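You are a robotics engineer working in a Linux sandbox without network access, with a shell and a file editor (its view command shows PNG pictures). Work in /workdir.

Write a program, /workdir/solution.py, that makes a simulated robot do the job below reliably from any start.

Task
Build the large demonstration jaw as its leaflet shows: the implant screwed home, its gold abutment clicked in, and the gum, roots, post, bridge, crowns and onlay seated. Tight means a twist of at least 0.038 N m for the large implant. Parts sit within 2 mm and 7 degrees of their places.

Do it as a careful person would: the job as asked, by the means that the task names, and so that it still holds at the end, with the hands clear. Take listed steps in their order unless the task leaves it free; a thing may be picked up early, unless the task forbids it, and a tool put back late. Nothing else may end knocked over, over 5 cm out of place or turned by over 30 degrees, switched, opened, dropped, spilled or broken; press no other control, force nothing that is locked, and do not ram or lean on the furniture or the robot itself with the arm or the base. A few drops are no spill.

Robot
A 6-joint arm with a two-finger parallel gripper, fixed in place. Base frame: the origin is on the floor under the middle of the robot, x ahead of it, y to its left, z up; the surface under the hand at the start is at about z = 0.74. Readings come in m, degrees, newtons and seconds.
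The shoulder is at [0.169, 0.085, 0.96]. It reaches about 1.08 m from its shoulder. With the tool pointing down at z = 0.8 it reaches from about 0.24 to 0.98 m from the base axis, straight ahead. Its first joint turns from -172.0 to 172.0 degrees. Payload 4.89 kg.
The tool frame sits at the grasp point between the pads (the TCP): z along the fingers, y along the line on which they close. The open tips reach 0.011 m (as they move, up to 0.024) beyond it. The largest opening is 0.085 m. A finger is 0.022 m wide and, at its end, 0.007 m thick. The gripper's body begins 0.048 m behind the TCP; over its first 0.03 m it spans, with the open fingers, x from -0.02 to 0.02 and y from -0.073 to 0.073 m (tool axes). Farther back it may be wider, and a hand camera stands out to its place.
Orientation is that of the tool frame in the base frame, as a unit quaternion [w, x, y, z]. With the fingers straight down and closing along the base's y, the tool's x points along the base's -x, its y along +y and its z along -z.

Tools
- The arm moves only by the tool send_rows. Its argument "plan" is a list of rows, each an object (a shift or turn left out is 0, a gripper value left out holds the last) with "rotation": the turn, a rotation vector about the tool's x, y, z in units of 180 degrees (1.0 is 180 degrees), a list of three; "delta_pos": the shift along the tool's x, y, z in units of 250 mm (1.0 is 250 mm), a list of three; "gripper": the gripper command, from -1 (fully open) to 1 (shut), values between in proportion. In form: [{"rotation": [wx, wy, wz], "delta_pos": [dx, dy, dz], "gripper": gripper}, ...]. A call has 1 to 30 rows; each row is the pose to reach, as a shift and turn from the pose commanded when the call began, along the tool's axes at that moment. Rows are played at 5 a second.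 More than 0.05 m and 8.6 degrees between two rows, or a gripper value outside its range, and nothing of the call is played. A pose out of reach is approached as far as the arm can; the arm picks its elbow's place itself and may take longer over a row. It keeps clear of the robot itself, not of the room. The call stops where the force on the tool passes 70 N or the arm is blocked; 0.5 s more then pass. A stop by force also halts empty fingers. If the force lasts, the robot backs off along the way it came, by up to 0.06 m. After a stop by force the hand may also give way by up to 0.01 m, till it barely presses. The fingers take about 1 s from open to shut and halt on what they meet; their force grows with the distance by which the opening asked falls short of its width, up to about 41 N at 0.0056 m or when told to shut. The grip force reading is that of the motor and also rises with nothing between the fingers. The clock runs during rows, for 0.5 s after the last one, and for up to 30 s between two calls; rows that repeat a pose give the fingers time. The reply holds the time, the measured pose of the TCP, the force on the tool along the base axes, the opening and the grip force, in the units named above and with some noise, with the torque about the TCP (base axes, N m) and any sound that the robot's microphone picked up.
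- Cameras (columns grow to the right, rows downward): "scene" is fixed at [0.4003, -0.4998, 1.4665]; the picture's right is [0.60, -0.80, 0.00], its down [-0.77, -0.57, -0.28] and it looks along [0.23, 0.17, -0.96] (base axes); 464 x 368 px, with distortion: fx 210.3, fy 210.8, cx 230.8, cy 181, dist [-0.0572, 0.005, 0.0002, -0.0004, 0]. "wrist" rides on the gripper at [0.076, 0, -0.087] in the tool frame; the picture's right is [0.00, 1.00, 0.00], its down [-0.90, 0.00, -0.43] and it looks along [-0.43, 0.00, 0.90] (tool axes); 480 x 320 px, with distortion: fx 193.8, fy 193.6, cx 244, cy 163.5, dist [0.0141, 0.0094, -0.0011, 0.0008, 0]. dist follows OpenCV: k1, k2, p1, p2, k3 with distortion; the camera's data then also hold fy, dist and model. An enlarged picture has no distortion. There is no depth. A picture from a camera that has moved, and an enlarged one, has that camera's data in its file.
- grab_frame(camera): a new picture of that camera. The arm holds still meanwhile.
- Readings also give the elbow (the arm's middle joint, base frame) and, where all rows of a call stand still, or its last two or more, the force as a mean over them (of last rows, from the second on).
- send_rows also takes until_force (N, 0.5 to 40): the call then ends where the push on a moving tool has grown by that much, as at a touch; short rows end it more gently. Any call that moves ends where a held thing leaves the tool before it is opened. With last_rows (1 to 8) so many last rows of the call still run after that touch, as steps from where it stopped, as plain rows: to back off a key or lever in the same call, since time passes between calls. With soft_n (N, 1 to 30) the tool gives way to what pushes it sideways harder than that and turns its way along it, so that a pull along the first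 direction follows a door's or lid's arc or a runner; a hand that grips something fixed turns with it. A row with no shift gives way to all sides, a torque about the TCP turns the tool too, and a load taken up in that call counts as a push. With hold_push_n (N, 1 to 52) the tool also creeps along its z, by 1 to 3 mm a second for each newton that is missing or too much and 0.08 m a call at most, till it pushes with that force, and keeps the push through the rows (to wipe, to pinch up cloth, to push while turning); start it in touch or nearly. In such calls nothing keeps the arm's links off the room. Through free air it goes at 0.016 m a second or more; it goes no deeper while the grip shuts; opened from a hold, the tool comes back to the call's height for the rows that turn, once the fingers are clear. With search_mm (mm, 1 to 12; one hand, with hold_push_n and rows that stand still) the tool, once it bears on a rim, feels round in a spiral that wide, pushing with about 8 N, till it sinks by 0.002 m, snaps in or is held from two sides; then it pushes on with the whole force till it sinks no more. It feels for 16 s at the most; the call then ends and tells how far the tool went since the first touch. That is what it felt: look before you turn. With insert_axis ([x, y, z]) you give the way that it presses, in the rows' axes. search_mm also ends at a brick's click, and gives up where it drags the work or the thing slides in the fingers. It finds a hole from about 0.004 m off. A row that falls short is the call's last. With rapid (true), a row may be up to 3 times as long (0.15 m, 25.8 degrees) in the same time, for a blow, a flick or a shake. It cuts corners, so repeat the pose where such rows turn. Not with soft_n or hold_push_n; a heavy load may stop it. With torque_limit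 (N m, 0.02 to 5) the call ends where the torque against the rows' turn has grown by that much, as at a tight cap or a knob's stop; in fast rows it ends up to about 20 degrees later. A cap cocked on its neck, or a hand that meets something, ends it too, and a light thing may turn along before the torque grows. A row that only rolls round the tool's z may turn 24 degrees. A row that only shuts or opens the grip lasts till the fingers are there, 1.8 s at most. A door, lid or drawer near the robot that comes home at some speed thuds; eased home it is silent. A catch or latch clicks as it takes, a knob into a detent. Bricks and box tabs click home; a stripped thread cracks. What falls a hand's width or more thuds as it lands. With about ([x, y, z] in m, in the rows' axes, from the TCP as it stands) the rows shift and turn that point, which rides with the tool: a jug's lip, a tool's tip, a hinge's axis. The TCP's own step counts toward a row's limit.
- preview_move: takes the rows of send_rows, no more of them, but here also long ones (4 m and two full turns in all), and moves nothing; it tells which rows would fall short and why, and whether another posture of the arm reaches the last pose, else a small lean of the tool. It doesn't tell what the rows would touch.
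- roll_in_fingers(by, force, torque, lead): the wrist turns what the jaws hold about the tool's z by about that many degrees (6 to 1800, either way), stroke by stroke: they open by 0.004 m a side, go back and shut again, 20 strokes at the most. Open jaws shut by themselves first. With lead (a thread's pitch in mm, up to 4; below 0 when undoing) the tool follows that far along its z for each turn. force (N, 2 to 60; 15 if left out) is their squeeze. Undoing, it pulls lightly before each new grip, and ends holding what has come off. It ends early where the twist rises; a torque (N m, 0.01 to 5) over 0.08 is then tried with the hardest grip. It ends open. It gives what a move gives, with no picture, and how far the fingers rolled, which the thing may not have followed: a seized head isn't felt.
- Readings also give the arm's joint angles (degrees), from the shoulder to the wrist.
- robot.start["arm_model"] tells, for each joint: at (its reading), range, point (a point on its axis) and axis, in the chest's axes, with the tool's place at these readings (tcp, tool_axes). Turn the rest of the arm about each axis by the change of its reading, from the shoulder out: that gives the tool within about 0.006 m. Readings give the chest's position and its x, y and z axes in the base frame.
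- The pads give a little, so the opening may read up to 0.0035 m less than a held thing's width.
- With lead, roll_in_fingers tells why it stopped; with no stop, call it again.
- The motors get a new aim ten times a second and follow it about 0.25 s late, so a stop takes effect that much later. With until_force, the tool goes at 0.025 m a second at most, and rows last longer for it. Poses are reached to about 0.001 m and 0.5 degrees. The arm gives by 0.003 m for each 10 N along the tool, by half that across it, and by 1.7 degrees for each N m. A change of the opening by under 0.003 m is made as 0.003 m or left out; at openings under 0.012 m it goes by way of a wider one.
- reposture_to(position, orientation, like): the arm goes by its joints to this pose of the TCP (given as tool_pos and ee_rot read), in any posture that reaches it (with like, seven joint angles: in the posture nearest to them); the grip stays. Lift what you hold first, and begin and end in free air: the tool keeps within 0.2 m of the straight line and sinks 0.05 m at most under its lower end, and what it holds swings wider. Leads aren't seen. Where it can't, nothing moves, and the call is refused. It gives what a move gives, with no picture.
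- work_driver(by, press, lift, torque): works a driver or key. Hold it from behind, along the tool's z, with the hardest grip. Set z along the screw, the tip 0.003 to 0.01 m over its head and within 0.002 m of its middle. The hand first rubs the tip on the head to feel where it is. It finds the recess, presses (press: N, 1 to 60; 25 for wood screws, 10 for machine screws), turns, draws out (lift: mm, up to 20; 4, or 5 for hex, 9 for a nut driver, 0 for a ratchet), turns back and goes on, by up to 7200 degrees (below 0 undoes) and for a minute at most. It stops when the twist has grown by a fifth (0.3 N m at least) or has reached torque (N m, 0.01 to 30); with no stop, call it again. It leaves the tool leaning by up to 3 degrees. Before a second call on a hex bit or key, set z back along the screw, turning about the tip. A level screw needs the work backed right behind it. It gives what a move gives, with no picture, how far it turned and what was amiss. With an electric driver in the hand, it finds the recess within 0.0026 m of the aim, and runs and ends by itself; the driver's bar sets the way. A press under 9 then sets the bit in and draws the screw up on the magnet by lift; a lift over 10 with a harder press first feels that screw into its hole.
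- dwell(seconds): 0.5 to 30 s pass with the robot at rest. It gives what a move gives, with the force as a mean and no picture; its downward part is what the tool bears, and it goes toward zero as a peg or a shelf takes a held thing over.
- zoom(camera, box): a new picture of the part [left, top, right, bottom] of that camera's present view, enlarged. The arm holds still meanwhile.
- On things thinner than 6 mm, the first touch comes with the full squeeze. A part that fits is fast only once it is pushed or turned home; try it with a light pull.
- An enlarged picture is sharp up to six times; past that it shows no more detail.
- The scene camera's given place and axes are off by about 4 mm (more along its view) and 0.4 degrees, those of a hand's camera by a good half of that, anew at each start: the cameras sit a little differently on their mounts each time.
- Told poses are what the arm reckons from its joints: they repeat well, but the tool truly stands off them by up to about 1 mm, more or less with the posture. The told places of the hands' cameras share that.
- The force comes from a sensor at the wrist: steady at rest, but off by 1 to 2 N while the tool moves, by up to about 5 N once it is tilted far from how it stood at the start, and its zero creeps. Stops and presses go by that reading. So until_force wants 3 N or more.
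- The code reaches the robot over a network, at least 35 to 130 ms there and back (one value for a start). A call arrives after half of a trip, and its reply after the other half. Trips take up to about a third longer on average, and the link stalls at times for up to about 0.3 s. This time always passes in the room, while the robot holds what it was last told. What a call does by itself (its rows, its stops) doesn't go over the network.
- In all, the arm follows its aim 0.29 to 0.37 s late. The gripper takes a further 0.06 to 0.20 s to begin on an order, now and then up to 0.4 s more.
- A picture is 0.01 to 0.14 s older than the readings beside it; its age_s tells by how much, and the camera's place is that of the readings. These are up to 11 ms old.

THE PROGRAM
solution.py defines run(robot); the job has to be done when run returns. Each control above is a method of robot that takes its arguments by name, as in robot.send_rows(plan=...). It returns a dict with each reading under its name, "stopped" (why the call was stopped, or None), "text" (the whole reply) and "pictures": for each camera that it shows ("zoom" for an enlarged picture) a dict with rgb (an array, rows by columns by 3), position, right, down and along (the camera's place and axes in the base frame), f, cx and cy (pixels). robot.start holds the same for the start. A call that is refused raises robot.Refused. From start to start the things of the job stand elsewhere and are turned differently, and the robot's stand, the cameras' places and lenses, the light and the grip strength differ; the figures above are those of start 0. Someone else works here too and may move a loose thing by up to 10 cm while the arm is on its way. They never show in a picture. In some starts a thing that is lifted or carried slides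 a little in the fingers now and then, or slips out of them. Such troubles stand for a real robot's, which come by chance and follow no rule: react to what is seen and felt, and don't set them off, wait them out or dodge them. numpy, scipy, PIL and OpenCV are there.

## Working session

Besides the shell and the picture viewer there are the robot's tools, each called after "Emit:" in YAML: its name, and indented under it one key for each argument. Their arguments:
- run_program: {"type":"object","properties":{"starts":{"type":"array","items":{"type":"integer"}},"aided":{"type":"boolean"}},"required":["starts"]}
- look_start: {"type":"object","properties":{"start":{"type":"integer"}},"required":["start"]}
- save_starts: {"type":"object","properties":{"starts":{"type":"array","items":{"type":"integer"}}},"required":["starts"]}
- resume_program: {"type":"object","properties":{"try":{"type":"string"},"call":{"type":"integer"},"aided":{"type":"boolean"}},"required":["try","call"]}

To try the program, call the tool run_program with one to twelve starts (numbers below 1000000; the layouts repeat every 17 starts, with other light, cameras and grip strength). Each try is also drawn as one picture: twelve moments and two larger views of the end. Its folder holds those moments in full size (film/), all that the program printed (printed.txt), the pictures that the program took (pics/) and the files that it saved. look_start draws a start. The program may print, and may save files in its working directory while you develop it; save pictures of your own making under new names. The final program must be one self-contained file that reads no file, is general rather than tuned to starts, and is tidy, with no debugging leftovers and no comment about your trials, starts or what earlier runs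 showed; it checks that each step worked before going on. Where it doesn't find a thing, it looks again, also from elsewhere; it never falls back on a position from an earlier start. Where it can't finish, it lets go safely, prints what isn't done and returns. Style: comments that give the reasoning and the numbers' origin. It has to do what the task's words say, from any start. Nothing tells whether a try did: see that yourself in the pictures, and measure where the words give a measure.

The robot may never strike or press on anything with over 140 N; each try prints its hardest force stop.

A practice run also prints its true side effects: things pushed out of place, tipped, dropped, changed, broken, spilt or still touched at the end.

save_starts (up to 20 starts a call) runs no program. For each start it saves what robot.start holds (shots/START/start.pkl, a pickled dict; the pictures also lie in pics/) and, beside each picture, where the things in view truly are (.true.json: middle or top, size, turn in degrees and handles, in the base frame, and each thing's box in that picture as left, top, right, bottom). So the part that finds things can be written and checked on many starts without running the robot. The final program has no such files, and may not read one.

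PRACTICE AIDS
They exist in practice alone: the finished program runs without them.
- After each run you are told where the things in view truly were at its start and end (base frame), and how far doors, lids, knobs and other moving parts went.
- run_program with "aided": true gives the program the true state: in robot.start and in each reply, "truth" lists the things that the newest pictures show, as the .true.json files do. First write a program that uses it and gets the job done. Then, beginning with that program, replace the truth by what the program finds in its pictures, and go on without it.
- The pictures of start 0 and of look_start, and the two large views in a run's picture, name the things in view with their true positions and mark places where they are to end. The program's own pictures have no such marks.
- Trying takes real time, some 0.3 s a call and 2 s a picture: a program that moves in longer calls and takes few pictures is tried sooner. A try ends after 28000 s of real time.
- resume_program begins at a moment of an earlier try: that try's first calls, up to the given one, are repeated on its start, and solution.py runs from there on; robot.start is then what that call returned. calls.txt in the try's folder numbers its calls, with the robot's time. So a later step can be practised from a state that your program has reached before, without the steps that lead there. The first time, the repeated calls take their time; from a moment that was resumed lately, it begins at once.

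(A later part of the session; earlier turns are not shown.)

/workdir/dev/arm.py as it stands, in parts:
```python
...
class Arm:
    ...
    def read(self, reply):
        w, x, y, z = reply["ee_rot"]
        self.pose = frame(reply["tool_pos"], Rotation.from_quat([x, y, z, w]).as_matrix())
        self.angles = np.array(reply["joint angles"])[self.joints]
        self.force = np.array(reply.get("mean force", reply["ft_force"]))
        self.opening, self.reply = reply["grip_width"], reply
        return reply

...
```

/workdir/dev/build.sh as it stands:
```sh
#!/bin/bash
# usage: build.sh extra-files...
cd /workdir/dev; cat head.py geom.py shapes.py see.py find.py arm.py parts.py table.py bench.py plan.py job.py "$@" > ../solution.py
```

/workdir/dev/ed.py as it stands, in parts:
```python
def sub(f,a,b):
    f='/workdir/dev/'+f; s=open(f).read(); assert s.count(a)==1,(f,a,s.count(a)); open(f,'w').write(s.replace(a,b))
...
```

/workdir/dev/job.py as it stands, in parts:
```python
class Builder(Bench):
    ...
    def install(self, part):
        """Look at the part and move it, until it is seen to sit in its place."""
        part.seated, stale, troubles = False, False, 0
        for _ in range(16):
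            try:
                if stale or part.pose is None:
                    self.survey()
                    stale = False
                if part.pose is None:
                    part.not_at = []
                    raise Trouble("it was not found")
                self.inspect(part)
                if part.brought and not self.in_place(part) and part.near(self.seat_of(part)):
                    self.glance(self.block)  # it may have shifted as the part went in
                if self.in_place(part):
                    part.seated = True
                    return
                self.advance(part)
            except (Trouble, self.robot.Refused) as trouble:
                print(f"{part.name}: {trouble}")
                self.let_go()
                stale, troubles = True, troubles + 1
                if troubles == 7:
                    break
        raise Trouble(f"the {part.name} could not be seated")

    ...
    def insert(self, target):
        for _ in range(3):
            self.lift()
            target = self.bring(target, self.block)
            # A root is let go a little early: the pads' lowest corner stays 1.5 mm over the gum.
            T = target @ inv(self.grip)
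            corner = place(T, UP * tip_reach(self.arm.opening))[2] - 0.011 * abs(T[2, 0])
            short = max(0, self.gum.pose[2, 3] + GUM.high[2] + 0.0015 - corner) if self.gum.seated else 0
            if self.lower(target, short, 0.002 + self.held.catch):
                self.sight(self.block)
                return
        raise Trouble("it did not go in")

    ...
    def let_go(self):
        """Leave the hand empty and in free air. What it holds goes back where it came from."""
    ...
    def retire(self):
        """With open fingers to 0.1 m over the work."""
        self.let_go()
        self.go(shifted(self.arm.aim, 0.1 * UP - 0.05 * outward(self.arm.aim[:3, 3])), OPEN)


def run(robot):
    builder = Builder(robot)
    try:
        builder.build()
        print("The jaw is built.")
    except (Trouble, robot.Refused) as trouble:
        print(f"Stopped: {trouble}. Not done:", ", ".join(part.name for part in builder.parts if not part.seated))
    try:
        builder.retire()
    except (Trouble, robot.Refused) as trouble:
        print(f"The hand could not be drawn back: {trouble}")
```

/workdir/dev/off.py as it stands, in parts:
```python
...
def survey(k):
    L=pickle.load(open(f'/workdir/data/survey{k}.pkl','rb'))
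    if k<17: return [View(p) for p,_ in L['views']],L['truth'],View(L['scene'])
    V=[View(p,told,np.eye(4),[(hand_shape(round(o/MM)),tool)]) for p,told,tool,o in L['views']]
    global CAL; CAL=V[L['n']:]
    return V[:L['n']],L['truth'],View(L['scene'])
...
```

```bash
cd /workdir/dev; cat ed.py; echo ------; cat lib.py; echo ------; cat t_sweep.py; echo ------; cat dbg.py; echo ------; cat drop.py; echo -----; cat rep.sh show.sh
```

```text
def sub(f,a,b):
    f='/workdir/dev/'+f; s=open(f).read(); assert s.count(a)==1,(f,a,s.count(a)); open(f,'w').write(s.replace(a,b))
def cut(f,a,b,new):
    f='/workdir/dev/'+f; s=open(f).read(); i=s.index(a); j=s.index(b,i) if b else len(s); open(f,'w').write(s[:i]+new+s[j:])
------
exec(open('/workdir/dev/off.py').read())
def swept(folder,n):
    state,mount,vs,truth=pickle.load(open(f'/workdir/runs/{folder}/sweep{n}.pkl','rb'))
    k=int(folder.split('start')[1])
    class R: start=pickle.load(open(f'/workdir/shots/{k%17}/start.pkl','rb'))
    b=Builder(R); b.eye.mount=mount
    for p in b.parts+[b.block,b.rack]: p.pose,p.seated,p.brought,p.not_at=state[p.name][:4]
    V=[View({'rgb':cv2.imdecode(png,1),'f':f,'cx':c[0],'cy':c[1]},told,mount,[(hand_shape(85),tool)]) for png,told,f,c,tool in vs]
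    b.sweep=lambda block:V; b.table=True; b.white=white_of(folder)
    for p in b.parts: p.guessed=True
    return b,V,truth
def wrong(b,truth):
    out=[]
    for p in b.parts:
        t=truth.get(NAMES.get(p.name,p.name))
        if t and not p.seated and (p.pose is None or np.linalg.norm(p.middle-t['centre'])>.012):
            out.append((p.name,'true',place(inv(b.block.pose),t['centre'])*1000//1,t['tilt'],p.pose is not None and place(inv(b.block.pose),p.middle)*1000//1))
    return out
def crops(V,point,size=120,out=240,n=4):
    ims=[]
    for v in facing(V,point,n):
        c=v.project(point)[0]; k=out/size
        ims.append(cv2.warpAffine(np.uint8(np.clip(v.rgb*1.3,0,255)),np.array([[k,0,out/2-k*c[0]],[0,k,out/2-k*c[1]]]),(out,out),flags=cv2.INTER_CUBIC))
    return ims+[ims[0]*0]*(n-len(ims))
def rv(T): return np.degrees(Rotation.from_matrix(T[:3,:3]).as_rotvec())
def unpack(vs): return [View({'rgb':cv2.imdecode(png,1),'f':f,'cx':c[0],'cy':c[1]},told,np.eye(4),[(hand_shape(85),tool)]) for png,told,f,c,tool in vs]
def cal(k):
    V,C,B,level,T0,T1=pickle.load(open(f'/workdir/runs/030_start{k}/cal.pkl','rb')); return unpack(V),unpack(C),B,level,T1
def rep(tag,B,m,W,T):
    for v in W: v.set_mount(m)
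    t=T[NAMES['block']]; print('  ',tag,(m[:3,3]*1000).round(1),rv(m),'z %.1f'%(B[2,3]*1000),((B[:2,3]-t['centre'][:2])*1000).round(1),'%.0f'%wrap(yaw_of(B)-t['yaw']),[int(100*support(BLOCK,B,[v])) for v in W],flush=True)
ALL=(43,49,54,55,56,57,58,59,61,62,63,66)
import os
def first_sweep(k):
    class R: start=pickle.load(open(f'/workdir/shots/{k%17}/start.pkl','rb'))
    b=Builder(R); f=f'/workdir/data/cal{k}.pkl'
    if k>=43: V,C,B,level,T=cal(k)
    else: V,T,_=survey(k); C=CAL; B=fit(BLOCK,tpose(T[NAMES['block']]),V,(),(10,10,8,.01,.01,5),(6,4)+REACHES); level=.7398
    if not os.path.exists(f):
        W=[v for v in V if any(v in facing(V,place(B,[x,0,.03]),4) for x in (-.07,0,.07))]+C; b.block.pose=B
        b.align(W,[np.array([x,y,0])*MM for x,y in product((0,-5,5),repeat=2)]); b.align(W,[UP*(level-b.block.pose[2,3])]); pickle.dump((b.block.pose,b.eye.mount),open(f,'wb'))
    b.block.pose,b.eye.mount=pickle.load(open(f,'rb'))
    for v in V: v.set_mount(b.eye.mount)
    b.sweep=lambda block:V; b.table=True; b.white=np.median(tints(place(b.block.pose,RIM),V),0)
    return b,V,T
def case(a):
    if ':' not in a: return first_sweep(int(a))
    f,n=a.split(':'); b,V,T=swept('029_start'+f if '_' not in f else f,int(n))
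    if os.path.exists(f'/workdir/data/cal{f}.pkl'):
        b.eye.mount=pickle.load(open(f'/workdir/data/cal{f}.pkl','rb'))[1]
        for v in V: v.set_mount(b.eye.mount)
    return b,V,T
------
exec(open('/workdir/dev/lib.py').read())
for a in sys.argv[1:]:
    b,V,T=case(a); t0=time.time(); b.survey(); print(a,'%.0fs'%(time.time()-t0),wrong(b,T),flush=True)
------


# ---- development logging ----
import pickle, time, traceback
np.set_printoptions(precision=1, suppress=True, linewidth=200)
NAMES={'implant':'large implant','gum':'gum strip','canine root':'hollow canine root','post':'core post','abutment':'implant abutment','bridge':'large bridge','pointed crown':'large pointed crown','implant crown':'large implant crown','onlay':'molar onlay','block':'demonstration jaw block','rack':'root rack'}
class D: truth={}; calls=0; n=0; b=None; ctx=''; t=0
class Proxy:
    def __init__(s,r): s.r=r; s.start=r.start; s.Refused=r.Refused; s.note(r.start)
    def note(s,r):
        for t in r.get('truth') or []:
            o=D.truth.get(t['name'])
            if o and np.linalg.norm(np.subtract(o['centre'],t['centre']))>.012 and not (D.b and D.b.held and NAMES.get(D.b.held.name,D.b.held.name)==t['name']) and t['name']!=getattr(D,'last',None): print('   ## MOVED',t['name'],np.subtract(t['centre'],o['centre'])*1000,'tilt',t.get('tilt'),'call',D.calls)
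            D.truth[t['name']]=t
    def __getattr__(s,n):
        def f(**k):
            r=getattr(s.r,n)(**k); D.calls+=1; s.note(r); D.t=r.get('time_s',D.t)
            if 'tool_pos' in r: D.file.write('%d %s %s %s %s F %s M %s w %.1f %s\n'%(D.calls,n,len(k.get('plan',[])),{a:b for a,b in k.items() if a!='plan'},np.array(r['tool_pos'])*1000,r['ft_force'],r['moment'],r['grip_width']*1000,(r['stopped'] or '')[:40]))
            h=[l for l in r['text'].split('\n') if l.startswith('heard')]
            if h or (r['stopped'] and 'until_force' not in k) or 'search_mm' in k: print('   ##',D.calls,n,r['stopped'],h,[l for l in r['text'].split('\n') if 'search' in l or 'felt' in l or 'first touch' in l])
            if D.b and D.b.held: D.last=NAMES.get(D.b.held.name,D.b.held.name)
            return r
        return f
def rv(T): return np.degrees(Rotation.from_matrix(T[:3,:3]).as_rotvec())
def vs_truth(p,pose):
    t=D.truth.get(NAMES.get(p.name,p.name))
    if not t: return ''
    return 'err %s yaw %.0f tilt %s/%.0f'%((place(pose,p.shape.middle)-t['centre'])*1000,wrap(yaw_of(pose)-t['yaw']),t.get('tilt'),angle_between(pose[:3,2],UP))
_refit=refit
def refit(shape,pose,views,others,spreads,**o):
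    poses=[fit(shape,pose,views,others,s,**o) for s in spreads]; sc=[support(shape,T,views,others) for T in poses]
    D.scores+=['/'.join('%.0f'%(100*x) for x in sc)]*(len(spreads)>1 or 'axes' not in o); D.views=views; D.others=others
    r=_refit(shape,pose,views,others,spreads,**o); D.fits.append((shape,r[1],r[0])); return r
def dump(tag,name):
    if not D.fits or not D.views: return
    shape,pose,_=max(D.fits,key=lambda f:f[2]); ims=[]
    for v in D.views:
        im=np.uint8(np.clip(v.rgb[...,::-1]*1.3,0,255)).copy()
        for u in outline(shape,pose,v,D.others,110)[1]: cv2.circle(im,tuple((u*8).astype(int)),7,(255,255,0),-1,cv2.LINE_AA,3)
        ims.append(im)
    D.n+=1; cv2.imwrite('v%03d_%s_%s.jpg'%(D.n,tag,name.replace(' ','_')),np.hstack(ims))
    D.log.append((D.n,tag,name,[(cv2.imencode('.png',v.rgb)[1],v.told,v.pose,v.f,v.centre,v.blockers[0][1],D.b.arm.opening) for v in D.views],pose,{p.name:(p.pose,p.seated) for p in D.b.parts+[D.b.block,D.b.rack]},dict(D.truth)))
def hook(name,after):
    old=getattr(Builder,name)
    def new(s,*a,**k):
        D.scores=[]; D.fits=[]; before=(s.grip,a[0].pose if a and isinstance(a[0],Part) else None,s.held); r=None
        try: r=old(s,*a,**k); return r
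        finally:
            try: after(s,before,r,*a)
            except Exception: traceback.print_exc()
    setattr(Builder,name,new)
def a_inspect(s,b,r,p):
    if p.pose is None: print(' inspect',p.name,D.scores,'LOST')
    else:
        sh,an=p.off(s.seat_of(p)); print(' inspect',p.name,D.scores,'seat %s %.1f'%(sh*1000,an) if np.linalg.norm(sh)<.02 else place(inv(s.block.pose),p.middle)*1000,vs_truth(p,p.pose),'call',D.calls)
    dump('inspect',p.name)
def a_glance(s,b,r,p):
    print('  glance',p.name,D.scores,(place(p.pose,p.shape.middle)-place(b[1],p.shape.middle))*1000,'%.2f'%angle_of(inv(p.pose)@b[1])); dump('glance',p.name)
def a_sight(s,b,r,p):
    if s.held and s.arm.pose[2,3]-s.over(s.arm.pose)[2,3]<-.021 or r is None: print('  sight',p.name,D.scores,r is not None and (place(r,p.shape.middle)-p.middle)*1000); dump('sight',p.name)
def a_grip(s,b,r):
    if s.held: print('  in hand',D.scores,(place(s.grip,s.held.shape.middle)-place(b[0],s.held.shape.middle))*1000,rv(s.grip@inv(b[0])),vs_truth(s.held,s.arm.pose@s.grip)); dump('held',s.held.name)
def a_hold(s,b,r,p,g): print('  hold %.1f of %.1f lean %.0f'%(s.arm.opening*1000,g.width*1000,angle_between(s.arm.pose[:3,2],-UP)),'call',D.calls)
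def a_lower(s,b,r,t,short,*a): print('  lower',r,place(inv(t),(s.arm.pose@s.grip)[:3,3])*1000,'short %.1f'%(short*1000),s.arm.force,'call',D.calls)
def a_survey(s,b,r):
    print('survey',D.calls,'#%d'%s.sweeps,'mount',s.eye.mount[:3,3]*1000,[(p.name,'MISSING' if p.pose is None else vs_truth(p,p.pose)) for p in s.parts+[s.block,s.rack] if p.pose is None or (NAMES.get(p.name,p.name) in D.truth and np.linalg.norm((p.middle-D.truth[NAMES.get(p.name,p.name)]['centre'])[:2])>.006)])
def a_install(s,b,r,p):
    print('==',p.name,p.seated,'call',D.calls,'t %.0f'%D.t,'real %.0f'%(time.time()-D.t0))
def a_click(s,b,r,t): print('   click %.1f'%(s.height_over(t)*1000))
for n,f in dict(inspect=a_inspect,glance=a_glance,sight=a_sight,measure_grip=a_grip,take_hold=a_hold,lower=a_lower,survey=a_survey,install=a_install,click=a_click).items(): hook(n,f)
_sweep=Builder.sweep
def sweep(s,block):
    state={p.name:(p.pose,p.seated,p.brought,p.not_at) for p in s.parts+[s.block,s.rack]}; V=_sweep(s,block)
    if s.table is not None:
        pickle.dump((state,s.eye.mount,[(cv2.imencode('.png',v.rgb)[1],v.told,v.f,v.centre,v.blockers[0][1]) for v in V],dict(D.truth)),open('sweep%d.pkl'%s.sweeps,'wb'))
    return V
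Builder.sweep=sweep
_next=next_move
def next_move(b,p,aside=False):
    t0=time.process_time(); m=_next(b,p,aside)
    if not m or not m[3]:
        print('  plan',p.name,m and (place(inv(b.block.pose),m[1][:3,3])*1000,'%.0f'%angle_between(m[1][:3,2],UP)),'%.0fs'%(time.process_time()-t0))
        t=copy(b.table); t.views=t.masks=None; D.k=getattr(D,'k',0)+1
        if not m: pickle.dump((t.__dict__,{q.name:(q.pose,q.seated) for q in b.parts+[b.block,b.rack]},p.name),open('noplan%d.pkl'%D.k,'wb'))
    return m
_init=Builder.__init__
def init(s,robot): _init(s,robot); D.b=s
Builder.__init__=init
def summary():
    T=D.truth; b=T.get(NAMES['block'])
    if b:
        B=frame([*b['centre'][:2],.7405],rot(UP,b['yaw']))
        for p in D.b.parts:
            t=T.get(NAMES.get(p.name,p.name))
            if t: print('END',p.name,(place(inv(B),t['centre'])-place(p.seat,p.shape.middle))*1000,wrap(t['yaw']-b['yaw']),t['tilt'])
_run=run
def run(robot):
    D.t0=time.time(); D.file=open('replies.txt','w',buffering=1); D.log=[]; D.truth={}; D.calls=D.n=0; D.b=None
    try: _run(Proxy(robot))
    except Exception: traceback.print_exc(); print(traceback.format_exc())
    summary()
    pickle.dump(D.log,open('log.pkl','wb'))
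    print(' '*3000)
------

# ---- development: made-up slips ----
_get=Proxy.__getattr__
def getattr_(s,n):
    f=_get(s,n)
    if n!='send_rows': return f
    def g(**k):
        b=D.b
        if not hasattr(D,'rng'):
            D.rng=np.random.default_rng(int(s.start['pictures']['scene']['rgb'].sum())+DROPSEED); D.left=None; D.done=set(); D.cur=None
        if not b or not b.held: D.cur=None; return f(**k)
        if D.cur is None:
            D.cur=b.held; D.left=None
            if b.held.name not in D.done and D.rng.random()<DROPS.get(b.held.name,DROPS['*']): D.left=int(D.rng.integers(12,62))
        if D.left is None or 'torque_limit' in k or k.get('until_force',0)>8 or 'gripper' in k['plan'][0]: return f(**k)
        if D.left>=len(k['plan']): D.left-=len(k['plan']); return f(**k)
        k['plan']=k['plan'][:max(D.left,1)]; D.left=None; r=f(**k)
        if r['stopped']: return r
        D.done.add(b.held.name); w=r['grip_width']; z={'delta_pos':[0,0,0],'rotation':[0,0,0]}
        f(plan=[dict(z,gripper=float(np.clip(1-2*(w+.012)/OPEN,-1,1)))]*3); r=f(plan=[dict(z,gripper=1)]*3)
        t=D.truth.get(NAMES.get(b.held.name,b.held.name))
        print('   ## DROP',b.held.name,'from',place(inv(b.block.pose),r['tool_pos'])*1000,'w %.0f'%(r['grip_width']*1000),'call',D.calls)
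        r=dict(r); r['stopped']='the held thing left the tool'; return r
    return g
Proxy.__getattr__=getattr_
def a_survey2(s,b,r):
    for n in getattr(D,'done',set())-getattr(D,'shown',set()):
        t=D.truth.get(NAMES.get(n,n)); p=next(p for p in s.parts if p.name==n)
        if t: print('   ## LIES',n,place(inv(s.block.pose),t['centre'])*1000,'tilt',t['tilt'],'found' if p.pose is not None and np.linalg.norm(p.middle-t['centre'])<.012 else 'NOT FOUND')
    D.shown=set(getattr(D,'done',set()))
hook('survey',a_survey2)
DROPSEED=1
DROPS={'*':0.25,'post':.5,'abutment':.5,'pointed crown':.5,'implant crown':.5,'onlay':.5,'bridge':.5,'gum':.4}
_install=Builder.install
def install(s,p):
    if p.name in D.failed: return
    try: _install(s,p)
    except Trouble as e:
        t=D.truth.get(NAMES.get(p.name,p.name)); D.failed.add(p.name)
        print('   ## FAILED',p.name,t and (place(inv(s.block.pose),t['centre'])*1000,t['tilt']))
        if p.name=='gum': raise
        s.missing=lambda: [q for q in Builder.missing(s) if q.name not in D.failed]
Builder.install=install; D.failed=set()
-----
#!/bin/bash
# short report of runs/NNN_*
for d in /workdir/runs/$1_*; do echo "--- $(basename $d) $(grep -c . $d/calls.txt) calls $(grep '^==' $d/printed.txt | tail -1)"; grep -E "^ *## |^[a-zA-Z]|Error|False|LOST" $d/printed.txt | grep -v -E "^END|twist at the wrist|torque grew|^==|^survey [0-9]+ #[0-9]+ mount \[[^]]*\] \[\]|heard: snap" | cut -c1-${2:-200} | head -${3:-14}; done
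#!/bin/bash
# show.sh run pattern lines
grep -A${3:-30} -m1 -- "$2" /workdir/runs/$1/printed.txt | grep -v -E "^    |^Trace|^$|^During|File|glance block" | sed -E "s/\[('[0-9\/]+'(, )?){3,}\]/[..]/; s/; the commanded pose.*//" | cut -c1-${4:-170}
```

```bash
cd /workdir/dev; cat t_inspect.py; echo ------; cat t_noplan.py; echo -----; cat t_plot.py; ls /tmp/bak1 /tmp/bak2
```

```text
exec(open('/workdir/dev/off.py').read())
def offline(folder,n):
    name,V,pose,poses,truth=logged(folder,n)
    class R: start=pickle.load(open(f'/workdir/shots/0/start.pkl','rb'))
    b=Builder(R)
    for p in b.parts+[b.block,b.rack]: p.pose,p.seated=poses[p.name]
    T=Table.__new__(Table); T.level=b.block.pose[2,3]; T.corner=b.block.pose[:3,3]-[.62,.62,0]; T.top=np.ones((620,620),bool); T.heights=np.zeros((620,620),np.float32)
    b.table=T; b.white=white_of(folder); p=next(p for p in b.parts if p.name==name); p.pose=pose; b.close_views=lambda part:V; t0=time.time()
    try: b.inspect(p)
    except Trouble as e: print(e); p.pose=pose
    t=truth.get(NAMES.get(name,name)); O=b.screens(p)
    print(folder,n,name,'%.2f -> %.2f'%(support(p.shape,pose,V,O),support(*p.body,V,O)),'tilt %.0f/%s'%(angle_between(p.pose[:3,2],UP),t['tilt']),(p.middle-t['centre'])*1000,'%.0fs'%(time.time()-t0))
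    ims=[]
    for v in V:
        im=np.uint8(np.clip(v.rgb*1.3,0,255)).copy()
        for u in outline(*p.body,v,O,130)[1]: cv2.circle(im,tuple((u*8).astype(int)),7,(0,255,255),-1,cv2.LINE_AA,3)
        ims.append(im)
    return ims
if __name__=='__main__':
    ims=[]
    for a in sys.argv[1:]:
        f,n=a.split(':'); ims+=offline(f,int(n))
    sheet(ims,3)
------
exec(open('/workdir/dev/off.py').read())
def show(b,p):
    s=''; t0=time.time()
    for i in range(4):
        m=next_move(b,p)
        if not m: s+=' NOPLAN'; break
        g,target,rise,final=m; A,Z=p.pose@g.tool,target@g.tool
        s+=' [lean %.0f>%.0f w%.0f o%.0f r%.0f at %s %s]'%(angle_between(A[:3,2],-UP),angle_between(Z[:3,2],-UP),g.width*1000,g.opening*1000,rise*1000,np.round(place(g.tool,[0,0,tip_reach(g.width)])*1000),'seat' if final else np.round(place(inv(b.block.pose),target[:3,3])*1000))
        p.pose=target
        if final: break
    print('   ',p.name,s,'%.1fs'%(time.time()-t0))
if __name__=='__main__':
  for a in sys.argv[1:]:
    f,n=a.split(':'); show(*load(f,int(n),int(f.split('start')[1])))
-----
exec(open("/workdir/dev/lib.py").read())
def plot(b,T,spots):
    t=b.table; im=np.zeros((620,620,3),np.uint8); n=0; acc=np.zeros((620,620,3)); w=np.zeros((620,620,1))+1e-6
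    for v in t.views:
        rays=v.rays(np.dstack(np.meshgrid(*map(np.arange,v.size)))); wt=np.float32((rays[...,2]**2/(rays**2).sum(-1))**12)
        ww=t.redraw(v,wt,.012)[...,None]; acc+=t.redraw(v,v.rgb,.012)*ww; w+=ww
    im=np.uint8(np.clip(acc/w*1.4,0,255)); im=cv2.resize(im,None,fx=1.6,fy=1.6,interpolation=cv2.INTER_CUBIC)
    px=lambda p:tuple(int(x) for x in ((p-t.corner)[:2]/t.CELL*1.6))
    for s in spots: cv2.circle(im,px(s),4,(255,0,0),1)
    for p in b.parts+[b.block,b.rack]:
        if p.pose is not None:
            cv2.polylines(im,[cv2.convexHull(np.array([px(q) for q in place(p.pose,p.shape.points)]))],True,(0,255,255),1); cv2.putText(im,p.name[:7],px(p.middle),0,.4,(255,255,255),1)
    return im[176:816,176:816][::-1].copy() if 0 else im[176:816,176:816]
ims=[]
for a in sys.argv[1:]:
    f,n=a.split(':'); b,V,T=swept('029_start'+f,int(n)); S=[]; old=Table.spots
    def spots(s,bodies):
        r=old(s,bodies); S.append(r); return r
    Table.spots=spots; t0=time.time(); b.survey(); Table.spots=old
    print(a,'%.0fs'%(time.time()-t0),[len(s) for s in S],wrong(b,T),'rack',b.rack.pose is not None and ((b.rack.middle-T['root rack']['centre'])*1000,wrap(yaw_of(b.rack.pose)-T['root rack']['yaw']))); ims.append(plot(b,T,S[0]))
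sheet(ims,2)
/tmp/bak1:
arm.py
ba.py
base.py
bench.py
dbg.py
drop.py
e1.py
e2.py
e3.py
ed.py
exp.py
find.py
fit_block.py
fit_parts.py
geom.py
head.py
job.py
mont.py
off.py
ortho.py
parts.py
plan.py
see.py
shapes.py
shapes0.py
t_id.py
t_inspect.py
t_noplan.py
t_plan.py
t_rests.py
table.py
vs.py

/tmp/bak2:
arm.py
ba.py
base.py
bench.py
dbg.py
drop.py
e1.py
e2.py
e3.py
ed.py
exp.py
find.py
fit_block.py
fit_parts.py
geom.py
head.py
job.py
mont.py
off.py
ortho.py
parts.py
plan.py
probe.py
see.py
shapes.py
shapes0.py
t_grip.py
t_id.py
t_inspect.py
t_noplan.py
t_plan.py
t_rests.py
table.py
vs.py
```

```bash
cd /workdir/dev; export OMP_NUM_THREADS=1 OPENBLAS_NUM_THREADS=1; mkdir -p /tmp/bak3; cp *.py /tmp/bak3/
python - <<'E'
exec(open('/workdir/dev/ed.py').read())
sub('job.py',"""                if stale or part.pose is None:
                    self.survey()
""","""                if stale or part.pose is None:
                    self.let_go()
                    self.survey()
""")
sub('job.py',"""                print(f"{part.name}: {trouble}")
                self.let_go()
""","""                print(f"{part.name}: {trouble}")
""")
sub('job.py',"""    try:
        builder.retire()
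    except (Trouble, robot.Refused) as trouble:
        print(f"The hand could not be drawn back: {trouble}")""","""    for _ in range(3):
        try:
            return builder.retire()
        except (Trouble, robot.Refused) as trouble:
            print(f"The hand could not be drawn back: {trouble}")""")
E
cat off.py | head -60
(timeout 570 python t_sweep.py 43 49 54 55 56 57 58 59 > /tmp/s1.txt 2>&1 &); timeout 570 python t_sweep.py 61 62 63 66 17 19 21 23 > /tmp/s2.txt 2>&1; sleep 5; cat /tmp/s1.txt /tmp/s2.txt
```

```text
import pickle,sys,time
for f in ('head','geom','shapes','see','find','arm','parts','table','bench','plan','job'): exec(open(f'/workdir/dev/{f}.py').read())
np.set_printoptions(precision=2,suppress=True,linewidth=200)
NAMES={'implant':'large implant','gum':'gum strip','canine root':'hollow canine root','post':'core post','abutment':'implant abutment','bridge':'large bridge','pointed crown':'large pointed crown','implant crown':'large implant crown','onlay':'molar onlay','block':'demonstration jaw block','rack':'root rack'}
def survey(k):
    L=pickle.load(open(f'/workdir/data/survey{k}.pkl','rb'))
    if k<17: return [View(p) for p,_ in L['views']],L['truth'],View(L['scene'])
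    V=[View(p,told,np.eye(4),[(hand_shape(round(o/MM)),tool)]) for p,told,tool,o in L['views']]
    global CAL; CAL=V[L['n']:]
    return V[:L['n']],L['truth'],View(L['scene'])
def tpose(t,z=.7405): return frame([t['centre'][0],t['centre'][1],z],rot(UP,t['yaw']))
def sheet(ims,cols,out='/workdir/m1.png'):
    ims=list(ims)
    while len(ims)%cols: ims.append(ims[0]*0)
    cv2.imwrite(out,np.vstack([np.hstack(ims[r:r+cols]) for r in range(0,len(ims),cols)])[...,::-1])
def setup(k):
    V,T,S=survey(k); B=tpose(T[NAMES['block']])
    if k>=17:
        W=facing(V,B[:3,3]+UP*.03)+CAL; B=fit(BLOCK,B,W,(),(10,10,8,.01,.01,10),(6,4,3),count=300); B[2,3]=.7405; B,mount=fit(BLOCK,B,W,(),LEVEL,(6,4)+REACHES,mount=np.eye(4),count=300)
        print('  cal',(B[:2,3]-T[NAMES['block']]['centre'][:2])*1000,mount[:3,3]*1000,'%.2f'%angle_of(mount),['%.2f'%support(BLOCK,B,[v]) for v in W])
        for v in V: v.set_mount(mount)
    bodies=[(BLOCK,B)]+[(s,fit(s,tpose(T[NAMES[n]],B[2,3]),V,spread=LEVEL)) for s,n in ((RACK,'rack'),(GUM,'gum'))]
    return V,T,B,bodies

def overlay(shape,pose,v,others=(),size=110,out=220):
    c=v.project(place(pose,shape.middle))[0]; k=out/size
    im=cv2.warpAffine(np.uint8(np.clip(v.rgb*1.4,0,255)),np.array([[k,0,out/2-k*c[0]],[0,k,out/2-k*c[1]]]),(out,out),flags=cv2.INTER_CUBIC)
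    for u in outline(shape,pose,v,others,70)[1]: cv2.circle(im,tuple((((u-c)*k+out/2)*8).astype(int)),7,(0,255,255),-1,cv2.LINE_AA,3)
    return im

def load(folder,n,k=0):
    class R: start=pickle.load(open(f'/workdir/shots/{k%17}/start.pkl','rb'))
    b=Builder(R); td,poses,name=pickle.load(open(f'/workdir/runs/{folder}/noplan{n}.pkl','rb'))
    b.table=Table.__new__(Table); b.table.__dict__=td
    for p in b.parts+[b.block,b.rack]: p.pose,p.seated=poses[p.name]
    return b,next(p for p in b.parts if p.name==name)
RIM=[[x,y,.052] for x in np.arange(-.08,.08,.002) for y in (-.019,.019)]
@lru_cache(4)
def getlog(folder): return pickle.load(open(f'/workdir/runs/{folder}/log.pkl','rb'))
def white_of(folder):
    n=next(l[0] for l in getlog(folder) if l[2]=='block' and l[1]=='glance' and np.linalg.norm(l[4][:2,3]-l[6][NAMES['block']]['centre'][:2])<.005); _,V,pose,_,_=logged(folder,n); return np.median(tints(place(pose,RIM),V),0)
def logged(folder,n):
    L=getlog(folder)
    _,tag,name,vs,pose,poses,truth=next(l for l in L if l[0]==n); V=[]
    for png,told,vp,f,c,tool,o in vs:
        V.append(View({'rgb':cv2.imdecode(png,1),'f':f,'cx':c[0],'cy':c[1]},told,inv(told)@vp,[(hand_shape(round(o/MM)),tool)]))
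    return name,V,pose,poses,truth
43 44s []
49 47s []
54 30s []
55 44s []
56 34s []
57 28s []
58 41s []
59 26s []
61 26s []
62 51s []
63 28s []
66 57s []
17 29s []
19 52s []
21 29s []
23 131s []
```

```bash
cd /workdir/dev; ./build.sh dbg.py; python -c "import ast;ast.parse(open('/workdir/solution.py').read())"
```

```text
(no output)
```

Emit:
run_program:
  starts: [67,68,69,70,71,72,73,74,75,79,80,83]
  aided: true

```text
start 67: the program ran to its end; ended at 1193 s after 566 calls; force stops 0; side effects: none; picture: runs/031_start67/film.png
truly, at the start (base frame, m): demonstration jaw block middle [0.685, -0.475, 0.769], turned -90.0 degrees; gum strip middle [0.798, -0.466, 0.745], turned -82.0 degrees; hollow canine root middle [0.624, -0.616, 0.763], turned 124.0 degrees; premolar root middle [0.507, -0.654, 0.769], turned 55.0 degrees; molar root middle [0.678, -0.285, 0.769], turned 4.0 degrees; drilled molar middle [0.711, -0.635, 0.769], turned -120.0 degrees; core post middle [0.57, -0.358, 0.776], turned -90.0 degrees; molar onlay middle [0.57, -0.639, 0.779], turned -90.0 degrees; large bridge middle [0.761, -0.294, 0.753], turned 84.0 degrees; large pointed crown middle [0.779, -0.615, 0.756], turned 47.0 degrees; large implant crown middle [0.506, -0.603, 0.753], turned 68.0 degrees; implant abutment middle [0.57, -0.546, 0.779], turned -90.0 degrees; root rack middle [0.57, -0.475, 0.758], turned -90.0 degrees
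truly, at the end (base frame, m): demonstration jaw block middle [0.685, -0.475, 0.769], turned -90.0 degrees; gum strip middle [0.685, -0.475, 0.797], turned -90.0 degrees; hollow canine root middle [0.684, -0.405, 0.784], turned -90.0 degrees; molar onlay middle [0.685, -0.543, 0.823], turned -90.0 degrees; large bridge middle [0.685, -0.484, 0.82], turned -89.0 degrees; large pointed crown middle [0.684, -0.405, 0.822], turned -90.0 degrees; large implant crown middle [0.685, -0.428, 0.821], turned -90.0 degrees; large implant middle [0.685, -0.429, 0.786], turned 98.0 degrees; root rack middle [0.571, -0.475, 0.758], turned -90.0 degrees; address label middle [0.772, -0.145, 0.815], turned -90.0 degrees; label feeder middle [0.806, -0.145, 0.777], turned -90.0 degrees; blue mailer right inner wall middle [0.63, -0.087, 0.741], turned to 0.0 degrees (shut 90.0, open 0.0); demonstration jaw leaflet middle [1.017, -0.459, 0.873], turned -102.0 degrees; blue mailer right outer wall middle [0.63, -0.023, 0.741], turned to -0.0 degrees (shut 90.0, open 0.0); blue mailer right back ear middle [0.717, -0.016, 0.741], turned to 0.0 degrees (shut 90.0, open 0.0)
truly, parts that move: blue mailer right front ear turns from 90 (shut) to 0 (open) degrees: -0 at the start, -0 to -0 on the way, -0 at the end; blue mailer right outer wall turns from 90 (shut) to 0 (open) degrees: -0 at the start, -0 to -0 on the way, -0 at the end; blue mailer right wall top turns from 90 (shut) to 0 (open) degrees: 0 at the start, 0 to 0 on the way, 0 at the end; blue mailer right inner wall turns from 90 (shut) to 0 (open) degrees: 0 at the start, 0 to 0 on the way, 0 at the end; blue mailer right back ear turns from 90 (shut) to 0 (open) degrees: 0 at the start, 0 to 0 on the way, 0 at the end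; blue mailer right lid wing turns from 90 (shut) to 0 (open) degrees: 0 at the start, 0 to 0 on the way, 0 at the end; blue mailer front wall turns from 90 (shut) to 0 (open) degrees: 0 at the start, 0 to 0 on the way, 0 at the end; blue mailer back wall turns from 90 (shut) to 0 (open) degrees: -0 at the start, -0 to -0 on the way, -0 at the end

start 68: the program did not end by itself; ended at 689 s after 346 calls; force stops 0; side effects: none; picture: runs/031_start68/film.png
truly, at the start (base frame, m): demonstration jaw block middle [0.522, -0.601, 0.769], turned -91.0 degrees; gum strip middle [0.614, -0.592, 0.745], turned -87.0 degrees; hollow canine root middle [0.581, -0.458, 0.763], turned -16.0 degrees; premolar root middle [0.69, -0.775, 0.769], turned 6.0 degrees; molar root middle [0.728, -0.554, 0.769], turned 118.0 degrees; drilled molar middle [0.506, -0.79, 0.769], turned -71.0 degrees; core post middle [0.421, -0.457, 0.776], turned -91.0 degrees; molar onlay middle [0.417, -0.739, 0.779], turned -91.0 degrees; large bridge middle [0.591, -0.385, 0.753], turned 136.0 degrees; large pointed crown middle [0.344, -0.424, 0.756], turned 177.0 degrees; large implant crown middle [0.561, -0.764, 0.753], turned 100.0 degrees; large implant middle [0.348, -0.487, 0.747], turned -14.0 degrees; implant abutment middle [0.418, -0.645, 0.779], turned -91.0 degrees; root rack middle [0.419, -0.575, 0.758], turned -91.0 degrees; address label middle [0.622, -0.245, 0.815], turned -90.0 degrees
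truly, at the end (base frame, m): demonstration jaw block middle [0.498, -0.521, 0.769], turned -91.0 degrees; gum strip middle [0.498, -0.521, 0.797], turned -91.0 degrees; molar root middle [0.498, -0.556, 0.79], turned -91.0 degrees; drilled molar middle [0.506, -0.79, 0.769], turned -71.0 degrees; molar onlay middle [0.417, -0.739, 0.779], turned -91.0 degrees; large pointed crown middle [0.344, -0.424, 0.756], turned 177.0 degrees; large implant crown middle [0.561, -0.764, 0.753], turned 100.0 degrees; root rack middle [0.419, -0.575, 0.758], turned -91.0 degrees
truly, parts that move: blue mailer right front ear turns from 90 (shut) to 0 (open) degrees: -0 at the start, -0 to -0 on the way, -0 at the end; blue mailer right wall top turns from 90 (shut) to 0 (open) degrees: 0 at the start, 0 to 0 on the way, 0 at the end; blue mailer right outer wall turns from 90 (shut) to 0 (open) degrees: -0 at the start, -0 to -0 on the way, -0 at the end; blue mailer right inner wall turns from 90 (shut) to 0 (open) degrees: 0 at the start, 0 to 0 on the way, 0 at the end; blue mailer right back ear turns from 90 (shut) to 0 (open) degrees: 0 at the start, 0 to 0 on the way, 0 at the end; blue mailer right lid wing turns from 90 (shut) to 0 (open) degrees: 0 at the start, 0 to 0 on the way, 0 at the end
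 of 19.7 lean 0 call 230
  glance block ['59'] [ 0.1  0.1 -0. ] 0.04
  in hand ['80/81'] [0.1 0.3 0.2] [-0.4  0.3 -0. ] err [-0.4 -0.6 -0.5] yaw 0 tilt 1/1
  lower True [-0.3 -0.2  5.6] short 5.6 [ 0.1 -0.7  0.2] call 237
  sight block ['52'] [ 0.  -0.1  0. ]
 inspect canine root ['84/84'] seat [ 0.1 -0.4 -0.1] 0.1 err [-0.2 -0.6 -0.2] yaw -0 tilt 0/0 call 246
== canine root True call 246 t 514 real 715
 inspect premolar root ['60/60'] [250.5 196.8  29.7] err [-0.3 -0.8  0.6] yaw 179 tilt 0/0 call 252
  plan premolar root (array([172.7, -76.9,   5. ]), '0') 1s
  glance premolar root ['70'] [ 0.1  0.1 -0. ] 0.87
  hold 16.7 of 17.0 lean 35 call 258
  glance rack ['81'] [-0.1  0.3  0. ] 0.05
  in hand ['67/67'] [-0.4  0.1 -0. ] [0.2 0.1 0.2] err [-1.2 -0.6 -0.7] yaw 179 tilt 0/0
  lower True [0.2 0.4 0. ] short 0.2 [ 0.   0.4 -0.8] call 266
  sight rack ['76'] [-0.   0.2  0. ]
 inspect premolar root ['65/65'] [172.7 -76.1  34.5] err [-0.6 -0.8  0.4] yaw 179 tilt 0/0 call 275
  glance premolar root ['64'] [-0.3  0.  -0. ] 0.01
  hold 21.3 of 21.7 lean 0 call 280
  glance block ['72'] [-0.2  0.1  0. ] 0.06
  in hand ['71/72'] [-0.2  0.   0.1] [ 0.6  0.2 -0. ] err [ 0.1 -0.8  0.1] yaw 180 tilt 1/0
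  lower True [-0.4  0.5  5. ] short 4.7 [-0.1  0.   0.1] call 287
  sight block ['72'] [-0.  0.  0.]
 inspect premolar root ['71/71'] seat [ 0.4 -0.   0.1] 0.9 err [ 0.  -0.7  0.6] yaw 180 tilt 0/0 call 296
== premolar root True call 296 t 601 real 785
 inspect molar root ['58/58'] [ 29.3 231.2  29.6] err [ 0.3 -1.   0.5] yaw 1 tilt 0/0 call 302
  plan molar root (array([-109.6,  -78.6,    5. ]), '0') 0s
  glance molar root ['51'] [-0.2  0.   0. ] 0.20
  hold 23.9 of 24.5 lean 12 call 308
  glance rack ['65'] [ 0.3 -0.3  0. ] 0.00
  in hand ['49/49'] [ 0.1  0.1 -0. ] [0.5 1.1 0.2] err [ 0.2  0.  -0.4] yaw 0 tilt 1/1
  lower True [-0.2  0.   0.1] short 0.0 [-0.2 -0.9  1.1] call 315
  sight rack ['60'] [ 0.1 -0.1  0. ]
 inspect molar root ['62/62'] [-109.4  -78.    34.6] err [-0.4 -0.6  0.5] yaw 0 tilt 0/0 call 324
  glance molar root ['53'] [ 0.3 -0.2  0. ] 0.06
  hold 25.5 of 26.2 lean 0 call 329
  glance block ['64'] [-0.1 -0.1  0. ] 0.02
  in hand ['48/61'] [-0.1  0.1  3.1] [ 0. -0. -0.] err [ 0.  -0.8 -0.1] yaw -0 tilt 0/0
  lower True [-0.5  0.9  1.8] short 2.0 [ 0.  -0.2  0. ] call 336
  sight block ['62'] [0.4 0.3 0. ]
 inspect molar root ['62/62'] seat [-0.3  0.5  0.2] 0.7 err [-0.6 -0.8  0.7] yaw -0 tilt 0/1 call 345
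== molar root True call 345 t 685 real 849

start 69: the program ran to its end; ended at 934 s after 437 calls; force stops 0; side effects: none; picture: runs/031_start69/film.png
truly, at the start (base frame, m): demonstration jaw block middle [0.622, -0.376, 0.769], turned -86.0 degrees; gum strip middle [0.728, -0.429, 0.745], turned -91.0 degrees; hollow canine root middle [0.498, -0.189, 0.763], turned 23.0 degrees; premolar root middle [0.457, -0.476, 0.769], turned -151.0 degrees; molar root middle [0.46, -0.275, 0.769], turned 153.0 degrees; drilled molar middle [0.748, -0.19, 0.769], turned 82.0 degrees; core post middle [0.52, -0.308, 0.776], turned -90.0 degrees; molar onlay middle [0.519, -0.59, 0.779], turned -90.0 degrees; large bridge middle [0.578, -0.156, 0.753], turned -67.0 degrees; large pointed crown middle [0.457, -0.393, 0.756], turned -59.0 degrees; large implant crown middle [0.635, -0.59, 0.753], turned 47.0 degrees; large implant middle [0.76, -0.276, 0.747], turned 92.0 degrees; implant abutment middle [0.52, -0.496, 0.779], turned -90.0 degrees; root rack middle [0.52, -0.425, 0.758], turned -90.0 degrees; address label middle [0.722, -0.095, 0.815], turned -90.0 degrees; blue mailer right inner wall middle [0.58, -0.037, 0.741], turned to 0.0 degrees (shut 90.0, open 0.0)
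truly, at the end (base frame, m): demonstration jaw block middle [0.622, -0.375, 0.769], turned -86.0 degrees; gum strip middle [0.622, -0.376, 0.797], turned -86.0 degrees; drilled molar middle [0.627, -0.444, 0.79], turned -88.0 degrees; molar onlay middle [0.627, -0.444, 0.823], turned -86.0 degrees; large bridge middle [0.622, -0.385, 0.82], turned -85.0 degrees; large pointed crown middle [0.616, -0.305, 0.822], turned -85.0 degrees; large implant crown middle [0.618, -0.33, 0.821], turned -86.0 degrees; large implant middle [0.618, -0.329, 0.786], turned 97.0 degrees; root rack middle [0.52, -0.425, 0.758], turned -90.0 degrees; address label middle [0.722, -0.095, 0.815], turned -90.0 degrees; label feeder middle [0.756, -0.095, 0.777], turned -90.0 degrees; blue mailer right inner wall middle [0.58, -0.037, 0.741], turned to 0.0 degrees (shut 90.0, open 0.0); blue mailer right wall top middle [0.58, -0.005, 0.741], turned to 0.0 degrees (shut 90.0, open 0.0); blue mailer right outer wall middle [0.58, 0.027, 0.741], turned to -0.0 degrees (shut 90.0, open 0.0); blue mailer right front ear middle [0.493, 0.034, 0.741], turned to -0.0 degrees (shut 90.0, open 0.0); blue mailer right back ear middle [0.667, 0.034, 0.741], turned to 0.0 degrees (shut 90.0, open 0.0)
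truly, parts that move: blue mailer right inner wall turns from 90 (shut) to 0 (open) degrees: 0 at the start, 0 to 0 on the way, 0 at the end; blue mailer right front ear turns from 90 (shut) to 0 (open) degrees: -0 at the start, -0 to -0 on the way, -0 at the end; blue mailer front wall turns from 90 (shut) to 0 (open) degrees: 0 at the start, 0 to 0 on the way, 0 at the end; blue mailer right outer wall turns from 90 (shut) to 0 (open) degrees: -0 at the start, -0 to -0 on the way, -0 at the end; blue mailer right wall top turns from 90 (shut) to 0 (open) degrees: 0 at the start, 0 to 0 on the way, 0 at the end; blue mailer right back ear turns from 90 (shut) to 0 (open) degrees: 0 at the start, 0 to 0 on the way, 0 at the end; blue mailer right lid wing turns from 90 (shut) to 0 (open) degrees: 0 at the start, 0 to 0 on the way, 0 at the end; blue mailer lid turns from 90 (shut) to 0 (open) degrees: -0 at the start, -0 to -0 on the way, -0 at the end

start 70: the program ran to its end; ended at 1100 s after 533 calls; force stops 0; side effects: none; picture: runs/031_start70/film.png
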